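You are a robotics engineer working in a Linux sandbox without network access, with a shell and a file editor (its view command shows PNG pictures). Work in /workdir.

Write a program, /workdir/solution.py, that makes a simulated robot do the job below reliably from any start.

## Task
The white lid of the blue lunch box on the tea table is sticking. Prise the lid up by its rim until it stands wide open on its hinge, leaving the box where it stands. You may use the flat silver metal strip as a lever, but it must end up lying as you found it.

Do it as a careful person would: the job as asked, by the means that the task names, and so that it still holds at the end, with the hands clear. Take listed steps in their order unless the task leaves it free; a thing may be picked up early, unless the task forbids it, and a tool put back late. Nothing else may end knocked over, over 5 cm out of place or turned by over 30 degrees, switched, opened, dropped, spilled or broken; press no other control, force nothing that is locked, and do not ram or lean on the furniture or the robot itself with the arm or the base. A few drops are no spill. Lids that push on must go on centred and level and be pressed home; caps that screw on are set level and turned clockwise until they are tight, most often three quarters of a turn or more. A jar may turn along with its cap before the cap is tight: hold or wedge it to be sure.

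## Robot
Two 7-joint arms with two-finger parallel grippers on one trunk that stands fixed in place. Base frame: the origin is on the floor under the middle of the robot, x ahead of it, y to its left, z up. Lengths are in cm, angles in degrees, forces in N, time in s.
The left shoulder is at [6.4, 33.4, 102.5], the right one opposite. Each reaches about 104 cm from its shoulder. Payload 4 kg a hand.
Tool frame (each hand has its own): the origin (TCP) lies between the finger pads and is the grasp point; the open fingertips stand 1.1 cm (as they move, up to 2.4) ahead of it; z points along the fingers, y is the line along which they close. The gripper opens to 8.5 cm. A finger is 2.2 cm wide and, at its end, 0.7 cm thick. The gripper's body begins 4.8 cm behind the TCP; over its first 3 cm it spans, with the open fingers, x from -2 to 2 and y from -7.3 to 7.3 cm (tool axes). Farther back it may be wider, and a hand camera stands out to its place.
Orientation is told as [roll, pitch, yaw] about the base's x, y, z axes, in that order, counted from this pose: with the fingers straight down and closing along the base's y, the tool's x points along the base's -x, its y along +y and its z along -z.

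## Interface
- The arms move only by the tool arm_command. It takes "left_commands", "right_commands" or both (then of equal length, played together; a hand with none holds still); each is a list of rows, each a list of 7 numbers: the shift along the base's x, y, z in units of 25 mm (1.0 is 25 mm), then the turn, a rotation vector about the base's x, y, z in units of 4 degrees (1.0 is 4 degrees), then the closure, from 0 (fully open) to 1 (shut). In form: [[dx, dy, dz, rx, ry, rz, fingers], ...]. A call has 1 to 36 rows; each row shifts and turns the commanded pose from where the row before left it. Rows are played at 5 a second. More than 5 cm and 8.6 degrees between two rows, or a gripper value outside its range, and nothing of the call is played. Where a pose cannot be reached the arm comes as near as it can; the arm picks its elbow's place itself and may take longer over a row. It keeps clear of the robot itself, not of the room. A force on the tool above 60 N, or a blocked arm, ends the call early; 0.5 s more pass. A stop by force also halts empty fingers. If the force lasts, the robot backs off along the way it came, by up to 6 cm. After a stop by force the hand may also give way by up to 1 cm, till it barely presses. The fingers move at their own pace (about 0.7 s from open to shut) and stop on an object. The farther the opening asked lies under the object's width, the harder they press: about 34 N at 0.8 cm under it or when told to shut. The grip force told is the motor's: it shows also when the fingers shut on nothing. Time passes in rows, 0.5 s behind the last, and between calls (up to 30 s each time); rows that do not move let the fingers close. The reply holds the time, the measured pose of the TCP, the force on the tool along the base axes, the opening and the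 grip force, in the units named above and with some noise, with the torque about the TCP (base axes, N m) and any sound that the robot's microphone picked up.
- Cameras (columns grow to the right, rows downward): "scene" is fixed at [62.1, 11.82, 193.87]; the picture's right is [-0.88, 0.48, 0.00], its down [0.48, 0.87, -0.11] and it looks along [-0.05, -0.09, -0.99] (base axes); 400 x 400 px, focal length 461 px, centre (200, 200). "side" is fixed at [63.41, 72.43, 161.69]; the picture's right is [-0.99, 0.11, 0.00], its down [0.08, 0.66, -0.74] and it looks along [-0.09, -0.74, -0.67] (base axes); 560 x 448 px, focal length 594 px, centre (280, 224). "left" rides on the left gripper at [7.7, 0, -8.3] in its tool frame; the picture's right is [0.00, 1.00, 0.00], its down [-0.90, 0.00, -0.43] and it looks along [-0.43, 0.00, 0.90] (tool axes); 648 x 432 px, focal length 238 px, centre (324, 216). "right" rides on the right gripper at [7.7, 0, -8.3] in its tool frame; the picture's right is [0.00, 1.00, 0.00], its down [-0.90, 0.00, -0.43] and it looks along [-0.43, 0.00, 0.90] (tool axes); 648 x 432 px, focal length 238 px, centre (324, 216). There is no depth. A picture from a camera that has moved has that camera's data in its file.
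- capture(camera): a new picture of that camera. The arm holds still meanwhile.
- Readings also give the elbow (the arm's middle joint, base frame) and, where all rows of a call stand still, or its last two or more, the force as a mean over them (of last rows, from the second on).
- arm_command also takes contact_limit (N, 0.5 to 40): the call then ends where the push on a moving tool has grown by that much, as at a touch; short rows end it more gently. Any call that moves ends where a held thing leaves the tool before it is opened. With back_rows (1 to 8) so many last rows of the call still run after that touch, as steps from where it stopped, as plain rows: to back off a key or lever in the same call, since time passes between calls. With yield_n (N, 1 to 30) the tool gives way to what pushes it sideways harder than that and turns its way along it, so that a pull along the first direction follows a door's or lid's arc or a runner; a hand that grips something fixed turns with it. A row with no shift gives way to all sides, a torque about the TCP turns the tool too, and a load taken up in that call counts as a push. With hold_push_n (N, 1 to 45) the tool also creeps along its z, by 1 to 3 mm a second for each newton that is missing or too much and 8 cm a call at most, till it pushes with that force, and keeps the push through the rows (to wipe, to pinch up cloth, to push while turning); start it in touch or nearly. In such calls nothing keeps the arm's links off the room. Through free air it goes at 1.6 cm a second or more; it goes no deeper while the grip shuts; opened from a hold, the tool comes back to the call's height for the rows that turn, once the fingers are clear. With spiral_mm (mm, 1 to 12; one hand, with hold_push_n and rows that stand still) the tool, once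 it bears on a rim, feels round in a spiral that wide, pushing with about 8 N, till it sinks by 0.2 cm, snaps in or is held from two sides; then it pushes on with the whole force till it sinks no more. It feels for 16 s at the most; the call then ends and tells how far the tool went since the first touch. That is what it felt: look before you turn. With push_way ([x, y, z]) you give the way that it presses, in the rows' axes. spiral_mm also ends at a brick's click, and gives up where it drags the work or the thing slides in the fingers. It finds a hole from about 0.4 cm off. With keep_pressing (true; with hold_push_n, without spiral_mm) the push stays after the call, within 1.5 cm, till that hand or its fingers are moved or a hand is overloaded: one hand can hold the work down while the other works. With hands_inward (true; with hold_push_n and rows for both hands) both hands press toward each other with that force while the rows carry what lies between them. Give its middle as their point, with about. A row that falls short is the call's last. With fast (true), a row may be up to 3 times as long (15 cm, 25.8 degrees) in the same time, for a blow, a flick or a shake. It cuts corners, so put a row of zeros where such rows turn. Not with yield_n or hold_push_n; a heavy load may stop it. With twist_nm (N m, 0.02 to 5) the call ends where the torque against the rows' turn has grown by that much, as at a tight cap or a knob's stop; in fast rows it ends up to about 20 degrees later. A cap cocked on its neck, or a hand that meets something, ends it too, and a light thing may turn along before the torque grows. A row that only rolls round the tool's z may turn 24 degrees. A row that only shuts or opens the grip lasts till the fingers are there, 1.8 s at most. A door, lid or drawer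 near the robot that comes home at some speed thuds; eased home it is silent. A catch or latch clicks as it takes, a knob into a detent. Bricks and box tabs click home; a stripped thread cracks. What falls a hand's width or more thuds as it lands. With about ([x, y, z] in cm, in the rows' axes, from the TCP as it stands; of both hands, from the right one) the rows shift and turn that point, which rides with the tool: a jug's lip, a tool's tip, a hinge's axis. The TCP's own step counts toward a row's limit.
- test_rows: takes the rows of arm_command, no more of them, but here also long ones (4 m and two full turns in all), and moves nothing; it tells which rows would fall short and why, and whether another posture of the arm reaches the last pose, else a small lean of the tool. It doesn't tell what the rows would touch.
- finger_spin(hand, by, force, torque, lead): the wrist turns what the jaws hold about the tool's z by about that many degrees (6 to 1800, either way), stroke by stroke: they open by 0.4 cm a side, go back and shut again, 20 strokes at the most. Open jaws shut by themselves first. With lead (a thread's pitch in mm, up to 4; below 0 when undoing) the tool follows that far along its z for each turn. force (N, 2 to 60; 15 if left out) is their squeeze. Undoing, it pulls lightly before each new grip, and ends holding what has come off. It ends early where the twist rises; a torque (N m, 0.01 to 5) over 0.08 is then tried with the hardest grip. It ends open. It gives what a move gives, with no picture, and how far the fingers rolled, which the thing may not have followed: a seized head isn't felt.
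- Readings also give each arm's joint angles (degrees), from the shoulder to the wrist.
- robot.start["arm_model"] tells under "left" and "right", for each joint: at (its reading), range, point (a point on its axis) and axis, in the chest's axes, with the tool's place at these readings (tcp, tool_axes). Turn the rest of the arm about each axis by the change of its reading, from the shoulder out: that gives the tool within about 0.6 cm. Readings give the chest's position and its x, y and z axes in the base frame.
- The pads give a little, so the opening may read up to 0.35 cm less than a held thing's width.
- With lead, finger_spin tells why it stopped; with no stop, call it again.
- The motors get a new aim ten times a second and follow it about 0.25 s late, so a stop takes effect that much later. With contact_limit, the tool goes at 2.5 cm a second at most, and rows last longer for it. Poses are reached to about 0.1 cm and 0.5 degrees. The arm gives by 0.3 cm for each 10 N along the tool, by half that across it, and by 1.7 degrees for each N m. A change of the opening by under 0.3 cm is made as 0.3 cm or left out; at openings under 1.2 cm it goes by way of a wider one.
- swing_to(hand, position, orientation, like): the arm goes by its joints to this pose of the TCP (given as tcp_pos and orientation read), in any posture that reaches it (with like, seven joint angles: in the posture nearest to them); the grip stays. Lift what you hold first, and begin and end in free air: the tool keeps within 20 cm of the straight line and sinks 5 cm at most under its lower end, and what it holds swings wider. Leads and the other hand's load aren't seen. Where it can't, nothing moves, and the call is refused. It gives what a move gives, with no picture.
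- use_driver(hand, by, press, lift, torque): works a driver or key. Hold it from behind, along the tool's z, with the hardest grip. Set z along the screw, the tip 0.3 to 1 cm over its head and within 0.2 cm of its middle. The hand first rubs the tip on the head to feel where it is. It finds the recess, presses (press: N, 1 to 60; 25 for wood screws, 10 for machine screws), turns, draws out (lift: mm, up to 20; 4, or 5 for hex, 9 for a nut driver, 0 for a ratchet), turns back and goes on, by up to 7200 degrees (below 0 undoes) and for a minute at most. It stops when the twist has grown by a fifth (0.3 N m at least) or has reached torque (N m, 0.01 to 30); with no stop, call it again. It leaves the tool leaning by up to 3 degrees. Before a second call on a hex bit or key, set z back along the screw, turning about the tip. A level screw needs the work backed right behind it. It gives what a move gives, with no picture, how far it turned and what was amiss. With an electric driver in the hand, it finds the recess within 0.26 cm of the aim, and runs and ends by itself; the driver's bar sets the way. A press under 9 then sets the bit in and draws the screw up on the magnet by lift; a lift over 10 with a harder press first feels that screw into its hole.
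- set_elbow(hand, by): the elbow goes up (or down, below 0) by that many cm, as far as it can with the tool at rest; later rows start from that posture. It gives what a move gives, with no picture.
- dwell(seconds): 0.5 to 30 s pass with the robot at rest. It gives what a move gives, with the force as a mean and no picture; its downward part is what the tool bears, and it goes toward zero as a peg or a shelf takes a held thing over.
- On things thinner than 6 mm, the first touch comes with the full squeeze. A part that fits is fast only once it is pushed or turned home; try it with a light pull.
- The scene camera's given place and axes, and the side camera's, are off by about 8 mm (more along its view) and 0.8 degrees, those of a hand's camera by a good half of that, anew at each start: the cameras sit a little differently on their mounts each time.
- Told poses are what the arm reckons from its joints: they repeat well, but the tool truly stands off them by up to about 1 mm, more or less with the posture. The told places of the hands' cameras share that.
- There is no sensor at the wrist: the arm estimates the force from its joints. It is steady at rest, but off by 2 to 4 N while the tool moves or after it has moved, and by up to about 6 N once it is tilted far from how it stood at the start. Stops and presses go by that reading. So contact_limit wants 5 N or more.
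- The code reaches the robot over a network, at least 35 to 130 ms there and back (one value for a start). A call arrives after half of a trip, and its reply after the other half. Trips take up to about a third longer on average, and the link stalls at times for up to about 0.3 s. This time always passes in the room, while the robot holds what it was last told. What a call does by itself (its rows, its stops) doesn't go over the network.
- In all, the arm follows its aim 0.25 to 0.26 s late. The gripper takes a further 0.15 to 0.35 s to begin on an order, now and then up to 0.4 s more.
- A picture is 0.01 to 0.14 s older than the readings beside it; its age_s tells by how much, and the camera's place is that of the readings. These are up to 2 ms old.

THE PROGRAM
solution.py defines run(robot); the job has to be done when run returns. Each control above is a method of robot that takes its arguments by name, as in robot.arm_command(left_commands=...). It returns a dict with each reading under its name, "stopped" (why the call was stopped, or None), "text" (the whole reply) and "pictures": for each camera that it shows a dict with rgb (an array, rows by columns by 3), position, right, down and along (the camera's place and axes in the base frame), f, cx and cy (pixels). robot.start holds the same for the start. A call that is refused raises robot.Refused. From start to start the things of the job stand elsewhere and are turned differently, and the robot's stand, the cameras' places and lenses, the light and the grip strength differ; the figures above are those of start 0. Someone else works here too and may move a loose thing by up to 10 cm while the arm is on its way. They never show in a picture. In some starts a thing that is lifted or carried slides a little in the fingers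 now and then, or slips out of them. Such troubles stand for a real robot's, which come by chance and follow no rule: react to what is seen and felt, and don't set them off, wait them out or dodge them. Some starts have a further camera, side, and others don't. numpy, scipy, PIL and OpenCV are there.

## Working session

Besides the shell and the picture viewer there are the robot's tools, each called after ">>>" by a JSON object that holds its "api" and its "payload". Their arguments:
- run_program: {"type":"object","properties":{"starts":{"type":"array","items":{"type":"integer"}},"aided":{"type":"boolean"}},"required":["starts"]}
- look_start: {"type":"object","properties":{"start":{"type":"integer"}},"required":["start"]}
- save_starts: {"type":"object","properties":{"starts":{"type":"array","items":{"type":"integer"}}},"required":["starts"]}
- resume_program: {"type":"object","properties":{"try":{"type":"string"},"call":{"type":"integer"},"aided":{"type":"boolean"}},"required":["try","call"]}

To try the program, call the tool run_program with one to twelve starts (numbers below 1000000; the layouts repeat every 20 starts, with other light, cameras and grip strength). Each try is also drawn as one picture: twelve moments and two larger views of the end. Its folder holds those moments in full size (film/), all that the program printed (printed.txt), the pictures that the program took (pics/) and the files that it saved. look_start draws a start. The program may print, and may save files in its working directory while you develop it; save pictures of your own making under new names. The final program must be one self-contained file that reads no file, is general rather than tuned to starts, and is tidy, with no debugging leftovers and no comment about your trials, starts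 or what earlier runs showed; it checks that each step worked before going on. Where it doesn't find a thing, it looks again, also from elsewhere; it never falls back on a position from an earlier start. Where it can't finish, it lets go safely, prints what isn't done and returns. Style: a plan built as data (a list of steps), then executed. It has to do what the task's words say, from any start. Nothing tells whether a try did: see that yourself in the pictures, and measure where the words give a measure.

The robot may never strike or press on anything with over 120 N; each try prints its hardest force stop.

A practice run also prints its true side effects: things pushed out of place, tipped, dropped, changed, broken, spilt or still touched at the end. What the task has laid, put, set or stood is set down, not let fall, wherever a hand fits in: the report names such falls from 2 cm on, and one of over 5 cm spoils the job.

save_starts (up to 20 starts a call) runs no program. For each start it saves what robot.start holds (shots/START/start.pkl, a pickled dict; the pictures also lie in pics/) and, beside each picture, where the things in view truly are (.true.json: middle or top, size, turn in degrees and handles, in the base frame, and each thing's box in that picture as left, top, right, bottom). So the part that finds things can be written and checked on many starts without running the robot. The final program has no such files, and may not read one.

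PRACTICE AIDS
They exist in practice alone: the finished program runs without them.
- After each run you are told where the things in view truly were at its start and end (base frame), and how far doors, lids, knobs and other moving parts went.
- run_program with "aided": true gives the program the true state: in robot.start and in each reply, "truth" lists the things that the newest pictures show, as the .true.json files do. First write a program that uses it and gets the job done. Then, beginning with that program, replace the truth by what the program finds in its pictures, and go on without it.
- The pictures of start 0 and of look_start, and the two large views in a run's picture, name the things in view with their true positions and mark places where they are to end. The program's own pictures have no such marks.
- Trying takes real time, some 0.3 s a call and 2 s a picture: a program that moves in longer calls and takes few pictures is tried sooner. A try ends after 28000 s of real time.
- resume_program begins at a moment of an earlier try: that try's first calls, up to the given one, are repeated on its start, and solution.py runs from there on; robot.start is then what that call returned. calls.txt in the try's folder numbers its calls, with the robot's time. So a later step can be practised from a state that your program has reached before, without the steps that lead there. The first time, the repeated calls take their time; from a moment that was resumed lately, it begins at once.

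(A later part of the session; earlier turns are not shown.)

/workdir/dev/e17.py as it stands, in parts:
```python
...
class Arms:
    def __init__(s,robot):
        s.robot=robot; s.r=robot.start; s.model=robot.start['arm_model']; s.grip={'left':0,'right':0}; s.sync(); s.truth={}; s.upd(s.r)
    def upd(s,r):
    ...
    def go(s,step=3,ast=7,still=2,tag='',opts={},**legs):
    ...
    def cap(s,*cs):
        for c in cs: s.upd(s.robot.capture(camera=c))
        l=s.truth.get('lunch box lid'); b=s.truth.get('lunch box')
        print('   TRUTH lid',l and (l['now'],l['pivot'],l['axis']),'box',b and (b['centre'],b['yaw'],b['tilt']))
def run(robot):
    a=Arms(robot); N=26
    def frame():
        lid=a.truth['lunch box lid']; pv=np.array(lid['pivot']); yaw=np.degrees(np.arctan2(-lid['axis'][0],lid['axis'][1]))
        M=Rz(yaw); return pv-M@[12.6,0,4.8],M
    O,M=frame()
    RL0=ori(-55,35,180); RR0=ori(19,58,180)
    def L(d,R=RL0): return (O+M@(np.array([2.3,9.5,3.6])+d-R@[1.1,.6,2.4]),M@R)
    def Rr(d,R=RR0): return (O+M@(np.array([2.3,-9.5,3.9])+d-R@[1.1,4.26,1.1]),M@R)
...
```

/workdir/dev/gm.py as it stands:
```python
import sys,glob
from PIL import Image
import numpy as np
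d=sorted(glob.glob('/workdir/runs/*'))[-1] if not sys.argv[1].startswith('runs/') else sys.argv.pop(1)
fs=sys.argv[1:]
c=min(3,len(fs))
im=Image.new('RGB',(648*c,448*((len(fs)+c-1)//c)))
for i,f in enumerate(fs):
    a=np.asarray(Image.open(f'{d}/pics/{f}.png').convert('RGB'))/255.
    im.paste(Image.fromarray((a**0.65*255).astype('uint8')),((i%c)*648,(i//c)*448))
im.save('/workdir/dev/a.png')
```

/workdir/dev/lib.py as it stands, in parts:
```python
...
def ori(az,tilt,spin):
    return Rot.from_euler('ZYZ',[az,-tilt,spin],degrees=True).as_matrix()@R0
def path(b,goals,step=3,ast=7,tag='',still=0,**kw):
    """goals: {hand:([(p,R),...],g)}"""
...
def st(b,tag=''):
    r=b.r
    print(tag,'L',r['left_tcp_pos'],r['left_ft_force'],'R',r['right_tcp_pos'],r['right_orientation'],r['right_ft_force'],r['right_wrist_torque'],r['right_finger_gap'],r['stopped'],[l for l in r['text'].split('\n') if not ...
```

```bash
cd /workdir; cat runs/022_start8/printed.txt; cat runs/022_start8/calls.txt; ls runs/022_start8/pics; ls shots/0 shots/0/pics; cat shots/0/pics/*scene*.true.json
```

```text
turn1 t 3.6 l err [ 0.08  0.08 -0.01] 0.2 p [42.08, 24.08, 119.99] F [-0.2, -1.2, 1.9] J567 [4.4, 85.5, 73.0] r err [-0.06 -0.04 -0.04] 0.2 p [41.94, -20.04, 119.96] F [-0.3, 1.4, 0.0] J567 [6.2, 85.9, 65.8] [-0.24, 0.04, -0.03]  
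   TRUTH lid (-0.0, [75.4, 6.0, 92.8], [0.0, 1.0, 0.0]) box ([69.0, 6.0, 90.4], -90.0, 0)
hover t 9.2 l err [ 0.09  0.06 -0.02] 0.2 p [64.38, 19.77, 104.92] F [-0.7, -0.1, 2.1] J567 [-39.0, 57.4, 75.7] r err [-0.03 -0.09 -0.  ] 0.1 p [57.25, -1.06, 103.55] F [-0.4, 0.5, -0.7] J567 [115.6, 27.6, -126.8] [-0.2, -0.06, 0.0]  
   TRUTH lid (-0.0, [75.4, 6.0, 92.8], [0.0, 1.0, 0.0]) box ([69.0, 6.0, 90.4], -90.0, 0)
low t 11.4 l err [0.06 0.09 0.04] 0.2 p [64.35, 19.3, 95.98] F [0.0, -0.6, 1.2] J567 [-44.7, 45.1, 85.8] r err [ 0.   -0.09 -0.01] 0.1 p [58.28, -0.86, 94.54] F [-0.1, 2.4, -0.1] J567 [135.8, 40.8, -145.5] [-0.36, 0.02, -0.1]  
   TRUTH lid (-0.0, [75.4, 6.0, 92.8], [0.0, 1.0, 0.0]) box ([69.0, 6.0, 90.4], -90.0, 0)
in t 15.2 l err [0.09 0.11 0.01] 0.2 p [64.38, 17.82, 92.95] F [0.2, 0.1, 1.2] J567 [-46.9, 40.2, 88.2] r err [ 0.01 -0.05 -0.01] 0.2 p [62.29, -0.02, 91.54] F [0.6, 1.7, -0.8] J567 [140.2, 40.7, -145.8] [-0.27, -0.03, -0.01]  
sq t 16.6 l err [0.27 0.61 0.15] 0.5 p [64.38, 17.6, 92.81] F [1.0, 4.9, 3.6] J567 [-47.1, 39.1, 87.9] r err [ 0.13 -0.58 -0.09] 0.6 p [62.16, 0.19, 91.56] F [0.7, -3.9, -0.7] J567 [138.4, 41.0, -145.1] [-0.3, 0.0, -0.15]  
sq t 18.4 l err [0.59 1.78 0.6 ] 1.8 p [64.35, 17.51, 92.77] F [-1.0, 19.1, 10.7] J567 [-47.3, 37.2, 87.4] r err [ 0.54 -1.67 -0.18] 2.0 p [62.11, 0.3, 91.62] F [0.0, -15.2, -1.9] J567 [135.4, 41.9, -144.1] [-0.12, -0.12, -0.47]  
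sq t 20.0 l err [0.89 2.7  0.92] 2.6 p [64.34, 17.5, 92.75] F [-0.3, 28.3, 14.8] J567 [-47.4, 36.1, 87.1] r err [ 0.82 -2.53 -0.24] 3.1 p [62.08, 0.35, 91.73] F [1.0, -24.9, -1.1] J567 [133.0, 42.4, -143.2] [-0.06, -0.14, -0.71]  
   TRUTH lid (-0.0, [75.2, 5.9, 92.9], [0.02, 1.0, -0.01]) box ([68.8, 6.0, 90.5], -91.0, 1)
roll t 23.4 l err [0.86 2.67 0.73] 2.6 p [64.31, 17.47, 92.56] F [0.5, 27.5, 12.1] J567 [-47.4, 35.9, 87.1] r err [ 0.73 -2.53 -0.39] 3.3 p [61.99, 0.35, 92.37] F [-1.4, -25.5, -1.6] J567 [144.9, 47.5, -155.7] [-0.44, -0.2, -0.79]  
  dev [-0.03 -0.03 -0.19] [-0.09        0.00786824 -0.14981787]
   TRUTH lid (4.3, [75.2, 5.8, 93.0], [0.02, 1.0, -0.02]) box ([68.8, 5.9, 90.6], -91.0, 1)
ease t 26.1 l err [0.16 0.15 0.07] 0.2 p [64.47, 17.62, 92.63] F [-0.7, 2.2, 1.4] J567 [-46.8, 39.4, 88.0] r err [ 0.04 -0.2  -0.08] 0.2 p [62.03, 0.15, 92.29] F [0.4, -0.1, -1.7] J567 [148.5, 48.8, -151.2] [-0.17, -0.01, -0.21]  
apart t 28.1 l err [0.14 0.08 0.07] 0.2 p [64.43, 19.79, 93.01] F [-0.5, -1.0, 0.7] J567 [-47.4, 41.9, 90.3] r err [ 0.02 -0.09 -0.03] 0.1 p [62.01, -0.24, 92.34] F [-0.4, 1.7, -0.8] J567 [149.3, 48.8, -151.4] [-0.3, -0.04, -0.02]  
lift t 32.5 l err [0.12 0.03 0.08] 0.2 p [58.41, 25.74, 105.02] F [-0.1, -1.5, 1.1] J567 [-39.8, 58.6, 84.6] r err [-0.02 -0.09 -0.02] 0.2 p [64.44, -0.51, 98.29] F [-0.9, 2.8, -0.5] J567 [126.4, 32.7, -128.6] [-0.35, -0.19, -0.23]  
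   TRUTH lid (26.6, [76.1, 6.2, 92.8], [-0.03, 1.0, 0.0]) box ([69.7, 6.0, 90.4], -88.0, 0)
swing t 35.3 l err [0.13 0.02 0.06] 0.2 p [58.42, 25.73, 105.0] F [-0.2, -1.3, 1.1] J567 [-39.8, 58.6, 84.6] r err [-0.02 -0.06 -0.01] 0.3 p [69.51, -0.48, 102.93] F [-0.6, 1.5, -0.4] J567 [110.1, 22.0, -110.4] [-0.21, -0.04, -0.05]  
   TRUTH lid (54.5, [76.7, 6.3, 92.8], [-0.05, 1.0, 0.0]) box ([70.3, 5.9, 90.4], -87.0, 0)
swing t 38.0 l err [0.13 0.02 0.06] 0.2 p [58.42, 25.73, 105.0] F [-0.2, -1.3, 1.2] J567 [-39.8, 58.6, 84.6] r err [ 0.01 -0.11 -0.01] 0.3 p [75.98, -0.53, 104.43] F [-0.6, 1.9, -0.4] J567 [89.0, 16.4, -86.6] [-0.21, -0.09, -0.18]  
   TRUTH lid (76.9, [78.6, 6.3, 92.8], [-0.12, 0.99, 0.0]) box ([72.2, 5.6, 90.4], -83.0, 0)
swing t 40.0 l err [0.13 0.02 0.07] 0.2 p [58.42, 25.73, 105.01] F [-0.1, -1.2, 1.2] J567 [-39.8, 58.6, 84.6] r err [ 0.02 -0.13 -0.04] 0.3 p [78.87, -0.55, 103.89] F [-0.6, 1.9, 0.0] J567 [83.4, 16.7, -78.3] [-0.3, -0.14, -0.21]  
   TRUTH lid (90.1, [78.6, 6.3, 92.8], [-0.12, 0.99, 0.0]) box ([72.2, 5.6, 90.4], -83.0, 0)
swing t 41.7 l err [0.13 0.02 0.07] 0.2 p [58.42, 25.73, 105.01] F [-0.3, -1.3, 1.3] J567 [-39.8, 58.5, 84.6] r err [-0.05 -0.12  0.  ] 0.3 p [80.74, -0.54, 103.15] F [1.6, 1.6, 0.6] J567 [81.1, 16.9, -74.2] [-0.21, 0.09, 0.0]  
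   TRUTH lid (100.4, [78.6, 6.3, 92.8], [-0.12, 0.99, 0.0]) box ([72.2, 5.6, 90.4], -83.0, 0)
back t 44.2 l err [0.13 0.02 0.06] 0.2 p [58.42, 25.73, 105.0] F [0.1, -1.1, 1.0] J567 [-39.8, 58.5, 84.6] r err [-0.02 -0.1  -0.03] 0.3 p [62.77, -0.52, 109.12] F [0.4, 1.6, 0.3] J567 [89.6, 21.3, -96.0] [-0.24, 0.05, -0.11]  
   TRUTH lid (100.4, [78.6, 6.3, 92.8], [-0.12, 0.99, 0.0]) box ([72.2, 5.6, 90.4], -83.0, 0)
   TRUTH lid (100.4, [78.6, 6.3, 92.8], [-0.12, 0.99, 0.0]) box ([72.2, 5.6, 90.4], -83.0, 0)
1 3.6 s arm_command
2 3.7 s capture
3 3.8 s capture
4 9.2 s arm_command
5 9.3 s capture
6 9.5 s capture
7 9.6 s capture
8 11.4 s arm_command
9 11.5 s capture
10 11.6 s capture
11 15.2 s arm_command
12 16.6 s arm_command
13 18.4 s arm_command
14 20.0 s arm_command
15 20.1 s capture
16 23.4 s arm_command
17 23.5 s capture
18 26.1 s arm_command
19 28.1 s arm_command
20 32.5 s arm_command
21 32.6 s capture
22 32.7 s capture
23 35.3 s arm_command
24 35.4 s capture
25 38.0 s arm_command
26 38.1 s capture
27 40.0 s arm_command
28 40.0 s capture
29 41.7 s arm_command
30 41.8 s capture
31 44.2 s arm_command
32 44.3 s capture
33 44.4 s capture
34 44.5 s capture
35 48.1 s dwell
36 48.2 s capture
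000_left.json
000_left.png
000_right.json
000_right.png
000_scene.json
000_scene.png
000_side.json
000_side.png
002_left.json
002_left.png
003_right.json
003_right.png
006_left.json
006_left.png
007_right.json
007_right.png
008_scene.json
008_scene.png
010_left.json
010_left.png
011_right.json
011_right.png
017_right.json
017_right.png
020_right.json
020_right.png
025_right.json
025_right.png
026_left.json
026_left.png
028_right.json
028_right.png
031_right.json
031_right.png
033_right.json
033_right.png
035_right.json
035_right.png
038_right.json
038_right.png
039_left.json
039_left.png
040_scene.json
040_scene.png
042_right.json
042_right.png
shots/0:
pics
start.pkl

shots/0/pics:
000_left.json
000_left.png
000_left.true.json
000_right.json
000_right.png
000_right.true.json
000_scene.json
000_scene.png
000_scene.true.json
000_side.json
000_side.png
000_side.true.json
{"time_s": 0.0, "things": [{"name": "lunch box lid", "centre": [68.8, 6.0, 93.2], "handles": [[61.8, 6.0, 93.2]], "moves": "turns", "axis": [0.0, 1.0, 0.0], "pivot": [75.4, 6.0, 92.8], "now": -0.0, "shut_open": [0.0, 120.0], "box": [113, 184, 204, 288]}, {"name": "short track offcut", "centre": [84.9, 15.3, 88.6], "size": [20.0, 4.8, 1.2], "yaw": 84.0, "tilt": 0, "foot_top_z": [88.0, 89.2], "box": [91, 261, 144, 353]}, {"name": "microwave door", "centre": [62.6, -36.4, 102.1], "handles": [[57.4, -50.9, 102.1]], "moves": "turns", "axis": [0.0, 0.0, -1.0], "pivot": [61.2, -19.2, 101.5], "now": 0.0, "shut_open": [0.0, 100.0], "box": [55, 0, 139, 130]}]}
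```

```bash
cd /workdir; python3 dev/gm.py runs/022_start8 025_right 028_right 031_right 033_right 035_right 026_left; ls runs/022_start8/film
```

```text
00_0s.png
01_9s.png
02_10s.png
03_10s.png
04_15s.png
05_23s.png
06_32s.png
07_38s.png
08_44s.png
09_44s.png
10_45s.png
11_48s.png
```

View /workdir/dev/a.png

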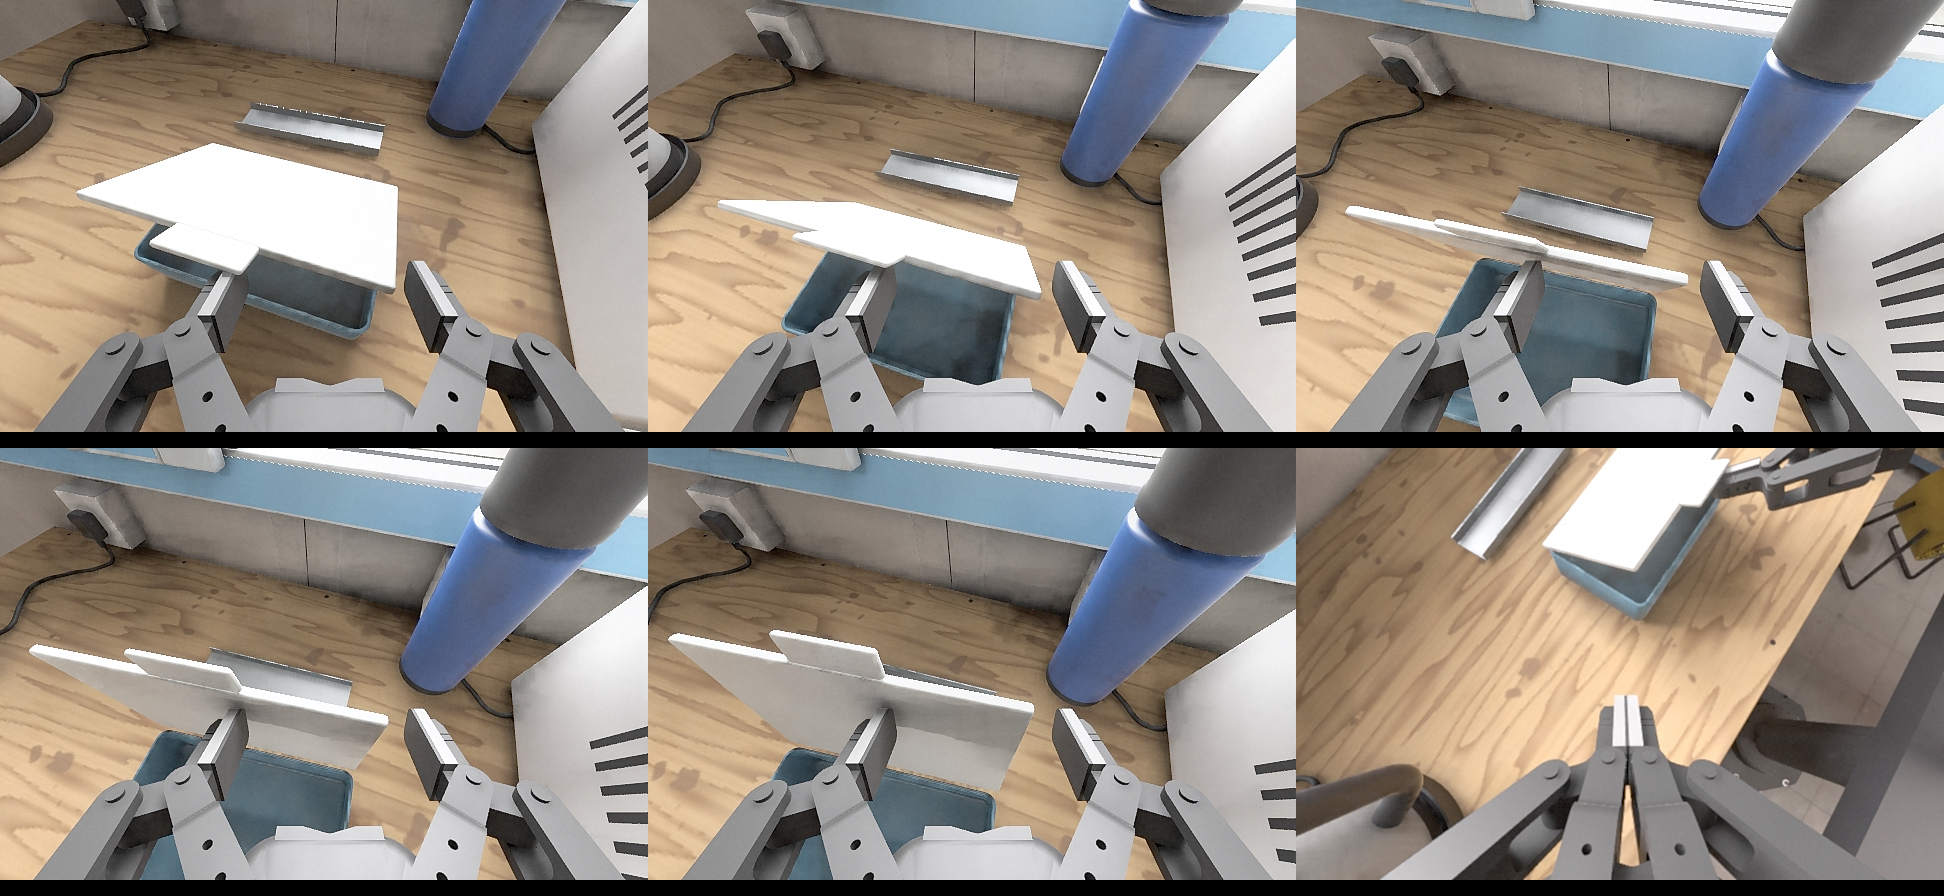

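```bash
cd /workdir; python3 - <<'E'
s=open('dev/e17.py').read()
head=s[:s.index('def run(robot):')].replace("robot.start['arm_model']","robot.start.get('arm_model')")
open('dev/arms.py','w').write(head)
E
cat > dev/e18.py <<'E'
def run(robot):
    a=Arms(robot); a.grip['left']=1
    O=np.array([75.2,5.9,92.8])-[12.6,0,4.8]; M=np.eye(3)
    RL0=ori(-55,35,180); RR0=ori(19,58,180)
    def L(d,R=RL0): return (O+M@(np.array([2.3,9.5,3.6])+d-R@[1.1,.6,2.4]),M@R)
    def arc(th,Lg=1.4):
        t=np.radians(th); f=np.radians(max(th,32))
        q=np.array([12.6-14.4*np.cos(t)+.2*np.sin(t)+Lg*np.cos(f),-1.9,4.8+14.4*np.sin(t)+.2*np.cos(t)-Lg*np.sin(f)])
        return (O+M@(q-RR0@[1.1,-4.26,1.1]),M@RR0)
    a.cap('right')
    a.go(left=[L([0,4,4]),L([-3,6,8]),L([-6,8,12])],tag='left')
    for th in (12,20,28,36):
        a.go(right=[arc(th)],step=1,ast=3,tag='lift %d'%th); a.cap('right')
    a.go(right=[arc(28)],step=1,ast=3,tag='down'); a.cap('right')
    robot.dwell(seconds=2); a.cap('right')
    for ths in ((36,44),(52,60),(68,76),(84,92),(100,106),(112,116)):
        a.go(right=[arc(t) for t in ths],step=1,tag='swing %d'%ths[-1]); a.cap('right')
    p,R=a.aim['right']
    a.go(right=[(p+M@[-4,0,1],R),(p+M@[-18,0,6],R)],tag='back'); a.cap('right','left','scene')
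    robot.dwell(seconds=3); a.cap('right')
E
cat dev/lib.py dev/arms.py dev/e18.py > solution.py
```

```text
(no output)
```

>>> {"api": "resume_program", "payload": {"try": "022_start8", "call": 19, "aided": true}}

```text
start 8: the program ran to its end; ended at 59 s after 32 calls; force stops 0; side effects: none; picture: runs/023_start8/film.png
truly, at the start (base frame, cm): lunch box lid middle [68.8, 6.0, 93.2], turned to -0.0 degrees (shut 0.0, open 120.0); short track offcut middle [87.2, 9.5, 88.6], turned -86.0 degrees; microwave door middle [62.6, -36.4, 102.1], turned to 0.0 degrees (shut 0.0, open 100.0)
truly, at the end (base frame, cm): lunch box lid middle [79.4, 6.2, 98.4], turned to 120.0 degrees (shut 0.0, open 120.0); short track offcut middle [87.2, 9.5, 88.6], turned -86.0 degrees; lunch box middle [69.5, 6.0, 90.4], turned -89.0 degrees; kettle switch middle [61.1, 46.3, 91.8], turned to 0.0 degrees (shut 0.0, open 14.0); kettle middle [70.8, 48.7, 99.4], turned -90.0 degrees; kettle lid middle [70.9, 51.5, 109.5], turned to -0.0 degrees (shut 0.0, open 82.0); kettle base middle [70.8, 51.8, 89.1], turned -90.0 degrees; flask cup middle [95.7, -9.3, 111.2], turned 0.0 degrees; mug middle [81.8, -30.0, 119.7], turned 0.0 degrees; vacuum flask middle [95.7, -9.3, 100.6], turned 0.0 degrees; microwave door middle [62.6, -36.4, 102.1], turned to 0.0 degrees (shut 0.0, open 100.0); microwave plug middle [102.0, -11.0, 94.5], turned -90.0 degrees; microwave cord middle [96.8, -18.7, 89.3]
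truly, parts that move: lunch box lid turns from 0 (shut) to 120 (open) degrees: -0 at the start, -0 to 120 on the way, 120 at the end; microwave door turns from 0 (shut) to 100 (open) degrees: 0 at the start, 0 to 0 on the way, 0 at the end; kettle switch turns from 0 (shut) to 14 (open) degrees: 0 at the start, 0 to 0 on the way, 0 at the end; kettle lid turns from 0 (shut) to 82 (open) degrees: -0 at the start, -0 to -0 on the way, -0 at the end; microwave power dial turns from 0 (shut) to 180 (open) degrees: 180 at the start, 180 to 180 on the way, 180 at the end; microwave turntable turns from 0 (shut) to 90 (open) degrees: 0 at the start, 0 to 0 on the way, 0 at the end
0, 0)
   TRUTH lid (26.8, [75.8, 6.1, 92.8], [-0.02, 1.0, 0.0]) box ([69.4, 6.0, 90.4], -89.0, 0)
swing 44 t 43.5 l err [-0.01 -0.02 -0.07] 0.3 p [58.08, 25.59, 104.87] F [1.0, -0.5, 1.0] J567 [-39.8, 58.5, 84.3] r err [-0.06 -0.04  0.06] 0.3 p [65.88, -0.56, 101.68] F [0.6, 1.4, -0.8] J567 [118.5, 27.0, -119.8] [-0.28, -0.03, 0.0]  
   TRUTH lid (41.9, [75.8, 6.1, 92.8], [-0.02, 1.0, 0.0]) box ([69.5, 6.0, 90.4], -89.0, 0)
swing 60 t 45.4 l err [-0.01 -0.02 -0.07] 0.3 p [58.08, 25.59, 104.87] F [0.9, -0.7, 1.2] J567 [-39.8, 58.5, 84.3] r err [-0.05 -0.08  0.06] 0.3 p [68.78, -0.6, 103.87] F [1.0, 2.1, -1.3] J567 [108.9, 21.2, -109.6] [-0.24, -0.14, -0.02]  
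   TRUTH lid (57.1, [75.9, 6.1, 92.8], [-0.02, 1.0, 0.0]) box ([69.5, 6.0, 90.4], -89.0, 0)
swing 76 t 47.3 l err [-0.01 -0.02 -0.07] 0.3 p [58.08, 25.59, 104.87] F [0.8, -0.6, 1.3] J567 [-39.8, 58.5, 84.3] r err [-0.04 -0.03  0.01] 0.3 p [72.16, -0.55, 105.12] F [0.2, 1.2, -0.3] J567 [97.0, 17.8, -96.3] [-0.21, 0.02, -0.16]  
   TRUTH lid (72.8, [75.9, 6.1, 92.8], [-0.02, 1.0, 0.0]) box ([69.5, 6.0, 90.4], -89.0, 0)
swing 92 t 49.2 l err [-0.01 -0.02 -0.07] 0.3 p [58.08, 25.59, 104.87] F [0.8, -0.7, 1.1] J567 [-39.8, 58.5, 84.3] r err [ 0.02 -0.06 -0.02] 0.2 p [75.83, -0.58, 105.42] F [0.3, 2.3, -1.0] J567 [86.5, 17.1, -83.0] [-0.28, -0.11, -0.13]  
   TRUTH lid (89.0, [75.9, 6.1, 92.8], [-0.02, 1.0, 0.0]) box ([69.5, 6.0, 90.4], -89.0, 0)
swing 106 t 51.1 l err [-0.01 -0.02 -0.07] 0.3 p [58.08, 25.59, 104.87] F [0.7, -0.6, 1.2] J567 [-39.8, 58.5, 84.3] r err [-0.03 -0.13 -0.03] 0.3 p [78.9, -0.65, 104.86] F [0.4, 2.3, 0.0] J567 [81.3, 17.6, -74.8] [-0.46, -0.02, -0.07]  
   TRUTH lid (103.5, [75.9, 6.1, 92.8], [-0.02, 1.0, 0.0]) box ([69.5, 6.0, 90.4], -89.0, 0)
swing 116 t 52.9 l err [-0.01 -0.03 -0.07] 0.3 p [58.08, 25.58, 104.87] F [0.9, -0.6, 1.1] J567 [-39.8, 58.5, 84.3] r err [-0.   -0.08 -0.01] 0.2 p [81.03, -0.6, 104.04] F [-0.7, 1.2, -1.4] J567 [79.0, 17.9, -70.4] [-0.2, -0.21, -0.16]  
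   TRUTH lid (120.0, [75.9, 6.1, 92.8], [-0.02, 1.0, 0.0]) box ([69.5, 6.0, 90.4], -89.0, 0)
back t 55.4 l err [ 0.   -0.02 -0.06] 0.3 p [58.09, 25.59, 104.88] F [0.8, -0.6, 1.0] J567 [-39.8, 58.5, 84.3] r err [-0.04 -0.05 -0.04] 0.3 p [62.99, -0.57, 110.01] F [-0.4, 2.3, -0.3] J567 [86.6, 21.1, -92.0] [-0.23, -0.05, -0.12]  
   TRUTH lid (120.0, [75.9, 6.1, 92.8], [-0.02, 1.0, 0.0]) box ([69.5, 6.0, 90.4], -89.0, 0)
   TRUTH lid (120.0, [75.9, 6.1, 92.8], [-0.02, 1.0, 0.0]) box ([69.5, 6.0, 90.4], -89.0, 0)
```

```bash
cd /workdir; cut -c1-110 runs/023_start8/printed.txt | head -20
```

```text
   TRUTH lid (4.2, [75.4, 6.0, 92.8], [0.0, 1.0, 0.0]) box ([69.0, 6.1, 90.4], -90.0, 0)
left t 30.4 l err [-0.01 -0.04 -0.09] 0.3 p [58.08, 25.57, 104.85] F [0.7, -0.5, 1.1] J567 [-39.8, 58.4, 84.3]
lift 12 t 32.2 l err [-0.01 -0.02 -0.07] 0.3 p [58.08, 25.59, 104.87] F [0.7, -0.4, 1.1] J567 [-39.8, 58.5, 84
   TRUTH lid (11.0, [75.6, 6.1, 92.8], [-0.01, 1.0, 0.0]) box ([69.2, 6.0, 90.4], -90.0, 0)
lift 20 t 33.9 l err [-0.01 -0.02 -0.07] 0.3 p [58.08, 25.59, 104.87] F [0.8, -0.6, 1.3] J567 [-39.8, 58.5, 84
   TRUTH lid (18.5, [75.8, 6.1, 92.8], [-0.02, 1.0, 0.0]) box ([69.4, 6.0, 90.4], -89.0, 0)
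lift 28 t 35.6 l err [-0.01 -0.02 -0.07] 0.3 p [58.08, 25.59, 104.87] F [0.8, -0.5, 1.2] J567 [-39.8, 58.5, 84
   TRUTH lid (26.5, [75.8, 6.1, 92.8], [-0.02, 1.0, 0.0]) box ([69.4, 6.0, 90.4], -89.0, 0)
lift 36 t 37.2 l err [-0.01 -0.02 -0.07] 0.3 p [58.08, 25.59, 104.87] F [0.7, -0.8, 1.2] J567 [-39.8, 58.5, 84
   TRUTH lid (34.3, [75.8, 6.1, 92.8], [-0.02, 1.0, 0.0]) box ([69.4, 6.0, 90.4], -89.0, 0)
down t 38.8 l err [-0.01 -0.02 -0.07] 0.3 p [58.08, 25.59, 104.87] F [1.2, -0.6, 1.3] J567 [-39.8, 58.5, 84.3]
   TRUTH lid (26.7, [75.8, 6.1, 92.8], [-0.02, 1.0, 0.0]) box ([69.4, 6.0, 90.4], -89.0, 0)
   TRUTH lid (26.8, [75.8, 6.1, 92.8], [-0.02, 1.0, 0.0]) box ([69.4, 6.0, 90.4], -89.0, 0)
swing 44 t 43.5 l err [-0.01 -0.02 -0.07] 0.3 p [58.08, 25.59, 104.87] F [1.0, -0.5, 1.0] J567 [-39.8, 58.5, 8
   TRUTH lid (41.9, [75.8, 6.1, 92.8], [-0.02, 1.0, 0.0]) box ([69.5, 6.0, 90.4], -89.0, 0)
swing 60 t 45.4 l err [-0.01 -0.02 -0.07] 0.3 p [58.08, 25.59, 104.87] F [0.9, -0.7, 1.2] J567 [-39.8, 58.5, 8
   TRUTH lid (57.1, [75.9, 6.1, 92.8], [-0.02, 1.0, 0.0]) box ([69.5, 6.0, 90.4], -89.0, 0)
swing 76 t 47.3 l err [-0.01 -0.02 -0.07] 0.3 p [58.08, 25.59, 104.87] F [0.8, -0.6, 1.3] J567 [-39.8, 58.5, 8
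   TRUTH lid (72.8, [75.9, 6.1, 92.8], [-0.02, 1.0, 0.0]) box ([69.5, 6.0, 90.4], -89.0, 0)
swing 92 t 49.2 l err [-0.01 -0.02 -0.07] 0.3 p [58.08, 25.59, 104.87] F [0.8, -0.7, 1.1] J567 [-39.8, 58.5, 8
```

View /workdir/runs/023_start8/film.png

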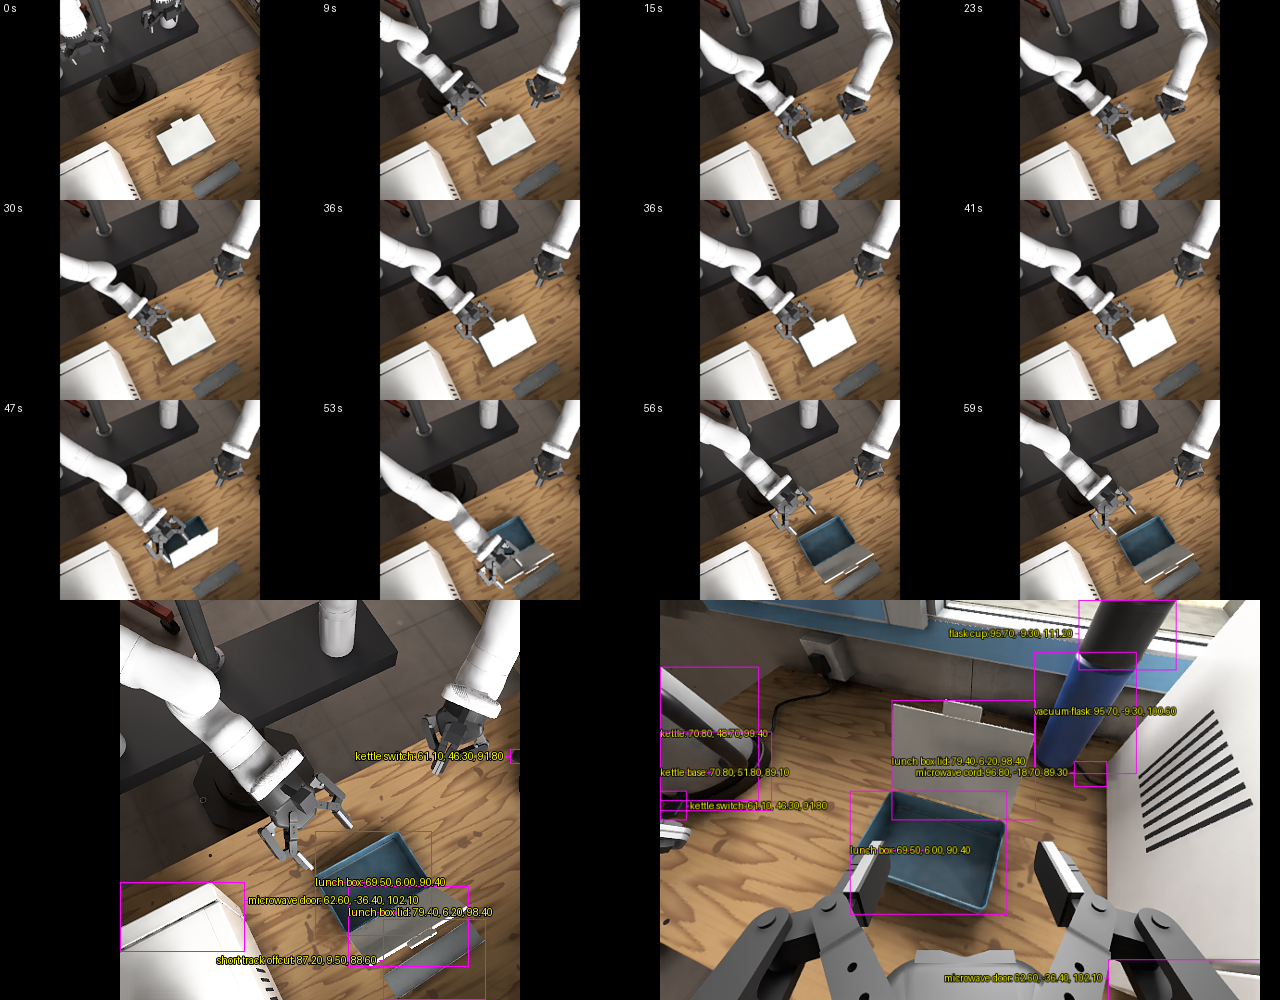

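```bash
cd /workdir; python3 dev/gm.py runs/022_start8 000_left 000_right 002_left 003_right 006_left 007_right 010_left 011_right 020_right; python3 - <<'E'
import json,glob
for s in range(20):
    T={}
    for f in glob.glob(f'/workdir/shots/{s}/pics/*.true.json'):
        for t in json.load(open(f))['things']: T[t['name']]=t
    l=T['lunch box lid']; b=T.get('lunch box',{}); st=T.get('short track offcut',{})
    print(s,l['centre'],l['pivot'],l['handles'],b.get('size'),'strip',st.get('centre'),st.get('yaw'),st.get('size'),len(glob.glob(f'/workdir/shots/{s}/pics/*.true.json')))
E
```

```text
0 [68.8, 6.0, 93.2] [75.4, 6.0, 92.8] [[61.8, 6.0, 93.2]] None strip [84.9, 15.3, 88.6] 84.0 [20.0, 4.8, 1.2] 4
1 [78.8, 1.0, 93.2] [85.4, 1.0, 92.8] [[71.8, 1.0, 93.2]] None strip [68.8, 22.9, 88.6] 62.0 [20.0, 4.8, 1.2] 4
2 [73.8, 1.0, 93.2] [80.4, 1.0, 92.8] [[66.8, 1.0, 93.2]] None strip [94.7, 32.0, 88.6] 104.0 [20.0, 4.8, 1.2] 4
3 [73.8, -4.0, 93.2] [80.4, -4.0, 92.8] [[66.8, -4.0, 93.2]] None strip [75.1, 14.8, 88.6] -162.0 [20.0, 4.8, 1.2] 4
4 [73.8, 1.0, 93.2] [80.4, 1.0, 92.8] [[66.8, 1.0, 93.2]] None strip [88.4, 26.5, 88.6] 4.0 [20.0, 4.8, 1.2] 4
5 [78.8, -4.0, 93.2] [85.4, -4.0, 92.8] [[71.8, -4.0, 93.2]] None strip [103.2, 21.8, 88.6] 94.0 [20.0, 4.8, 1.2] 4
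6 [73.8, 1.0, 93.2] [80.4, 1.0, 92.8] [[66.8, 1.0, 93.2]] None strip [62.4, 24.7, 88.6] 145.0 [20.0, 4.8, 1.2] 4
7 [68.8, -4.0, 93.2] [75.4, -4.0, 92.8] [[61.8, -4.0, 93.2]] None strip [51.2, -3.6, 88.6] 113.0 [20.0, 4.8, 1.2] 4
8 [68.8, 6.0, 93.2] [75.4, 6.0, 92.8] [[61.8, 6.0, 93.2]] None strip [87.2, 9.5, 88.6] -86.0 [20.0, 4.8, 1.2] 4
9 [73.8, 1.0, 93.2] [80.4, 1.0, 92.8] [[66.8, 1.0, 93.2]] None strip [75.8, 27.9, 88.6] -1.0 [20.0, 4.8, 1.2] 4
10 [73.8, 1.0, 93.2] [80.4, 1.0, 92.8] [[66.8, 1.0, 93.2]] None strip [74.6, 25.6, 88.6] 129.0 [20.0, 4.8, 1.2] 4
11 [73.8, -4.0, 93.2] [80.4, -4.0, 92.8] [[66.8, -4.0, 93.2]] None strip [64.0, 17.7, 88.6] -150.0 [20.0, 4.8, 1.2] 4
12 [73.8, 1.0, 93.2] [80.4, 1.0, 92.8] [[66.8, 1.0, 93.2]] None strip [99.0, 32.4, 88.6] -55.0 [20.0, 4.8, 1.2] 4
13 [73.8, 1.0, 93.2] [80.4, 1.0, 92.8] [[66.8, 1.0, 93.2]] None strip [61.1, 31.0, 88.6] 169.0 [20.0, 4.8, 1.2] 4
14 [68.8, 6.0, 93.2] [75.4, 6.0, 92.8] [[61.8, 6.0, 93.2]] None strip [95.1, 10.0, 88.6] 26.0 [20.0, 4.8, 1.2] 4
15 [68.8, 1.0, 93.2] [75.4, 1.0, 92.8] [[61.8, 1.0, 93.2]] None strip [92.4, 31.5, 88.6] 8.0 [20.0, 4.8, 1.2] 4
16 [73.8, 1.0, 93.2] [80.4, 1.0, 92.8] [[66.8, 1.0, 93.2]] None strip [94.2, 31.9, 88.6] 127.0 [20.0, 4.8, 1.2] 4
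17 [73.8, -4.0, 93.2] [80.4, -4.0, 92.8] [[66.8, -4.0, 93.2]] None strip [57.9, 20.3, 88.6] -99.0 [20.0, 4.8, 1.2] 4
18 [73.8, 1.0, 93.2] [80.4, 1.0, 92.8] [[66.8, 1.0, 93.2]] None strip [64.8, 16.3, 88.6] -170.0 [20.0, 4.8, 1.2] 4
19 [73.8, -4.0, 93.2] [80.4, -4.0, 92.8] [[66.8, -4.0, 93.2]] None strip [62.5, 20.2, 88.6] -18.0 [20.0, 4.8, 1.2] 4
```

View /workdir/dev/a.png

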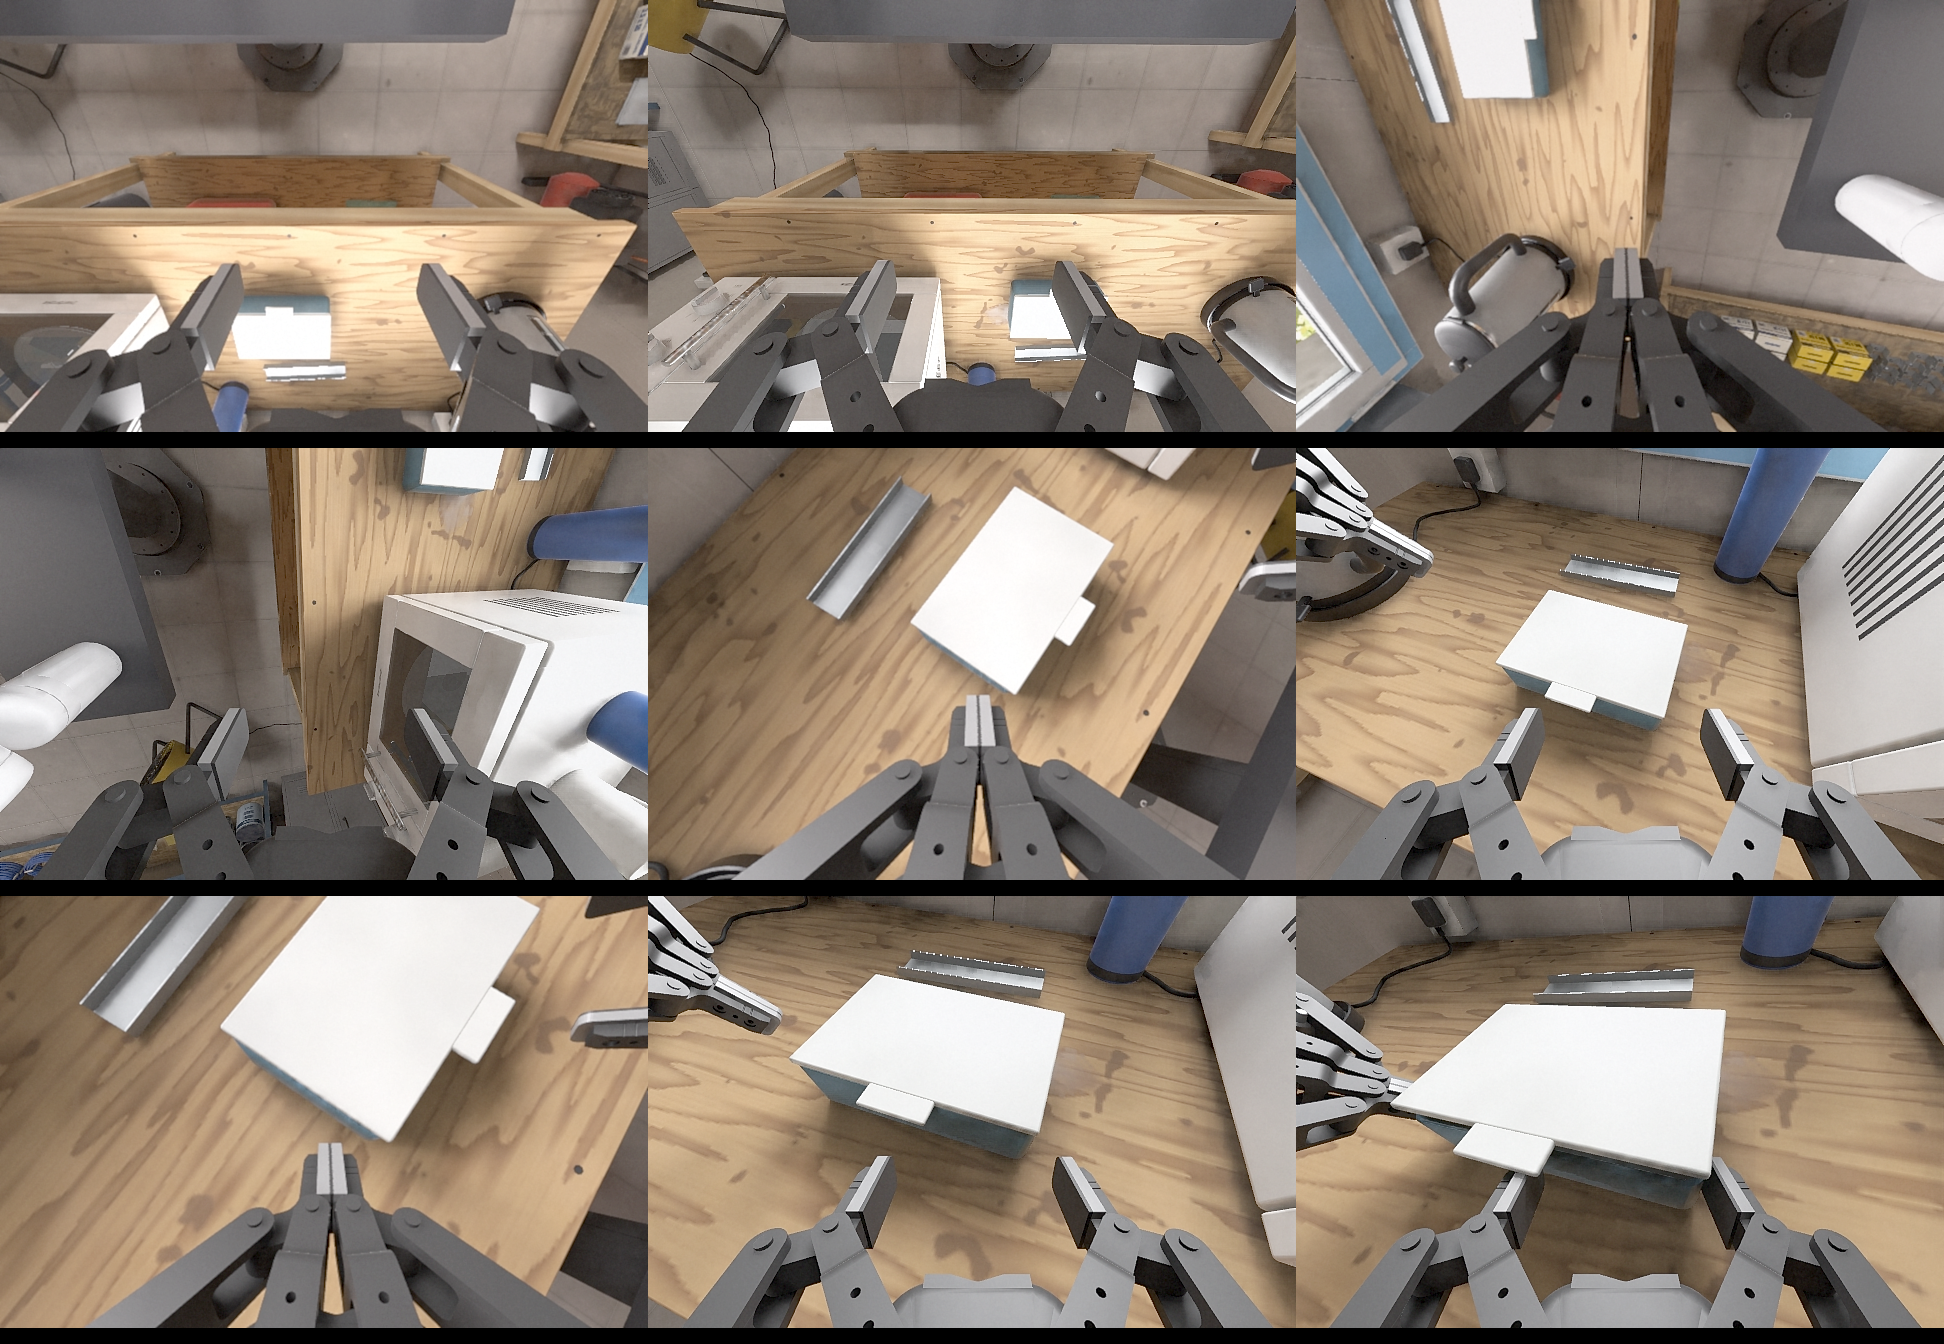

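```bash
cd /workdir; cat > dev/cov.py <<'E'
import sys; sys.path.insert(0,'dev')
from lib import *
CP=np.array([7.7,0,-8.3]); CR=np.array([[0,1,0],[-.9,0,-.43],[-.43,0,.9]]).T
O=np.array([67.8,1,88.])
pts=np.array([[0,9.45,5.3],[0,-9.45,5.3],[12.5,9.45,5.3],[12.5,-9.45,5.3],[-1.8,2.5,5.3],[-1.8,-2.5,5.3]])
def view(x,h,p,R,e):
    k=4+6*h
    P=pts@Rot.from_euler('z',x[3]).as_matrix().T+O+x[:3]
    c=p+e[:3]+R@(CP+x[k:k+3]); A=Rot.from_rotvec(e[3:]).as_matrix()@R@Rot.from_rotvec(x[k+3:k+6]).as_matrix()@CR
    q=(P-c)@A; return (238*q[:,:2]/q[:,2:]).ravel()
def cov(views,tag):
    H=np.diag(1/np.array([100,100,100,1]+([.4]*3+[.008]*3)*2)**2)
    for h,p,R in views:
        p=np.array(p,float)
        f0=view(np.zeros(16),h,p,R,np.zeros(6))
        J=np.array([(view(np.eye(16)[i]*1e-5,h,p,R,np.zeros(6))-f0)/1e-5 for i in range(16)]).T
        E=np.array([(view(np.zeros(16),h,p,R,np.eye(6)[i]*1e-5)-f0)/1e-5 for i in range(6)]).T
        S=np.eye(12)*.4**2+E@np.diag([.05**2]*3+[.001**2]*3)@E.T
        H+=J.T@np.linalg.solve(S,J)
        uv=f0.reshape(-1,2)+[324,216]
        if tag.endswith('!'): print('   ',h,p.round(1),uv.min(0).round(),uv.max(0).round())
    print(tag,np.sqrt(np.diag(np.linalg.inv(H))[:4]).round(3))
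RL=ori(-55,35,180); RR=ori(19,55,180)
L=lambda d:(0,O+[2.3,9.5,3.6]+np.array(d)-RL@[1.1,.6,2.4],RL)
Rr=lambda d:(1,O+[2.3,-9.5,3.9]+np.array(d)-RR@[1.1,4.26,1.1],RR)
base=[L([0,2,12]),Rr([-5,-1,12]),L([0,1.5,3]),Rr([-4,-.8,3])]
cov(base,'base!')
st=[(0,[31.7,20,121],ori(0,0,0)),(1,[35,-13,121],ori(0,0,0))]
cov(base+st,'start!')
m=[(0,O+[-18,20,28],ori(-35,45,35)),(1,O+[-18,-14,28],ori(25,45,-25))]
cov(base+m,'tilted start!')
m2=[(0,O+[-10,17,24],ori(-55,35,140)),(1,O+[-12,-13,24],ori(45,35,-135))]
cov(base+m2,'mid!')
cov(base+m+m2,'both')
cov(base+st+m2,'start+mid')
m3=[(0,O+[-10,19,24],ori(-45,45,100)),(1,O+[-13,-14,24],ori(35,45,-90))]
cov(base+m3,'mid55!')
E
python3 dev/cov.py
```

```text
    0 [ 69.3  14.7 104.9] [258.  39.] [461. 244.]
    1 [ 62.3  -6.  103.6] [193. 131.] [395. 266.]
    0 [69.3 14.2 95.9] [214. -66.] [532. 244.]
    1 [63.3 -5.8 94.6] [126.  61.] [423. 234.]
base! [0.286 0.285 0.285 0.006]
    0 [ 69.3  14.7 104.9] [258.  39.] [461. 244.]
    1 [ 62.3  -6.  103.6] [193. 131.] [395. 266.]
    0 [69.3 14.2 95.9] [214. -66.] [532. 244.]
    1 [63.3 -5.8 94.6] [126.  61.] [423. 234.]
    0 [ 31.7  20.  121. ] [192. 321.] [284. 364.]
    1 [ 35. -13. 121.] [344. 310.] [436. 355.]
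start! [0.102 0.048 0.209 0.003]
    0 [ 69.3  14.7 104.9] [258.  39.] [461. 244.]
    1 [ 62.3  -6.  103.6] [193. 131.] [395. 266.]
    0 [69.3 14.2 95.9] [214. -66.] [532. 244.]
    1 [63.3 -5.8 94.6] [126.  61.] [423. 234.]
    0 [ 49.8  21.  116. ] [244. 131.] [343. 196.]
    1 [ 49.8 -13.  116. ] [294. 128.] [403. 190.]
tilted start! [0.062 0.044 0.066 0.003]
    0 [ 69.3  14.7 104.9] [258.  39.] [461. 244.]
    1 [ 62.3  -6.  103.6] [193. 131.] [395. 266.]
    0 [69.3 14.2 95.9] [214. -66.] [532. 244.]
    1 [63.3 -5.8 94.6] [126.  61.] [423. 234.]
    0 [ 57.8  18.  112. ] [233.  56.] [320. 195.]
    1 [ 55.8 -12.  112. ] [326.  69.] [415. 208.]
mid! [0.113 0.069 0.172 0.003]
both [0.052 0.037 0.061 0.002]
start+mid [0.084 0.041 0.157 0.002]
    0 [ 69.3  14.7 104.9] [258.  39.] [461. 244.]
    1 [ 62.3  -6.  103.6] [193. 131.] [395. 266.]
    0 [69.3 14.2 95.9] [214. -66.] [532. 244.]
    1 [63.3 -5.8 94.6] [126.  61.] [423. 234.]
    0 [ 57.8  20.  112. ] [261.  54.] [349. 207.]
    1 [ 54.8 -13.  112. ] [296.  70.] [386. 218.]
mid55! [0.068 0.051 0.078 0.003]
```

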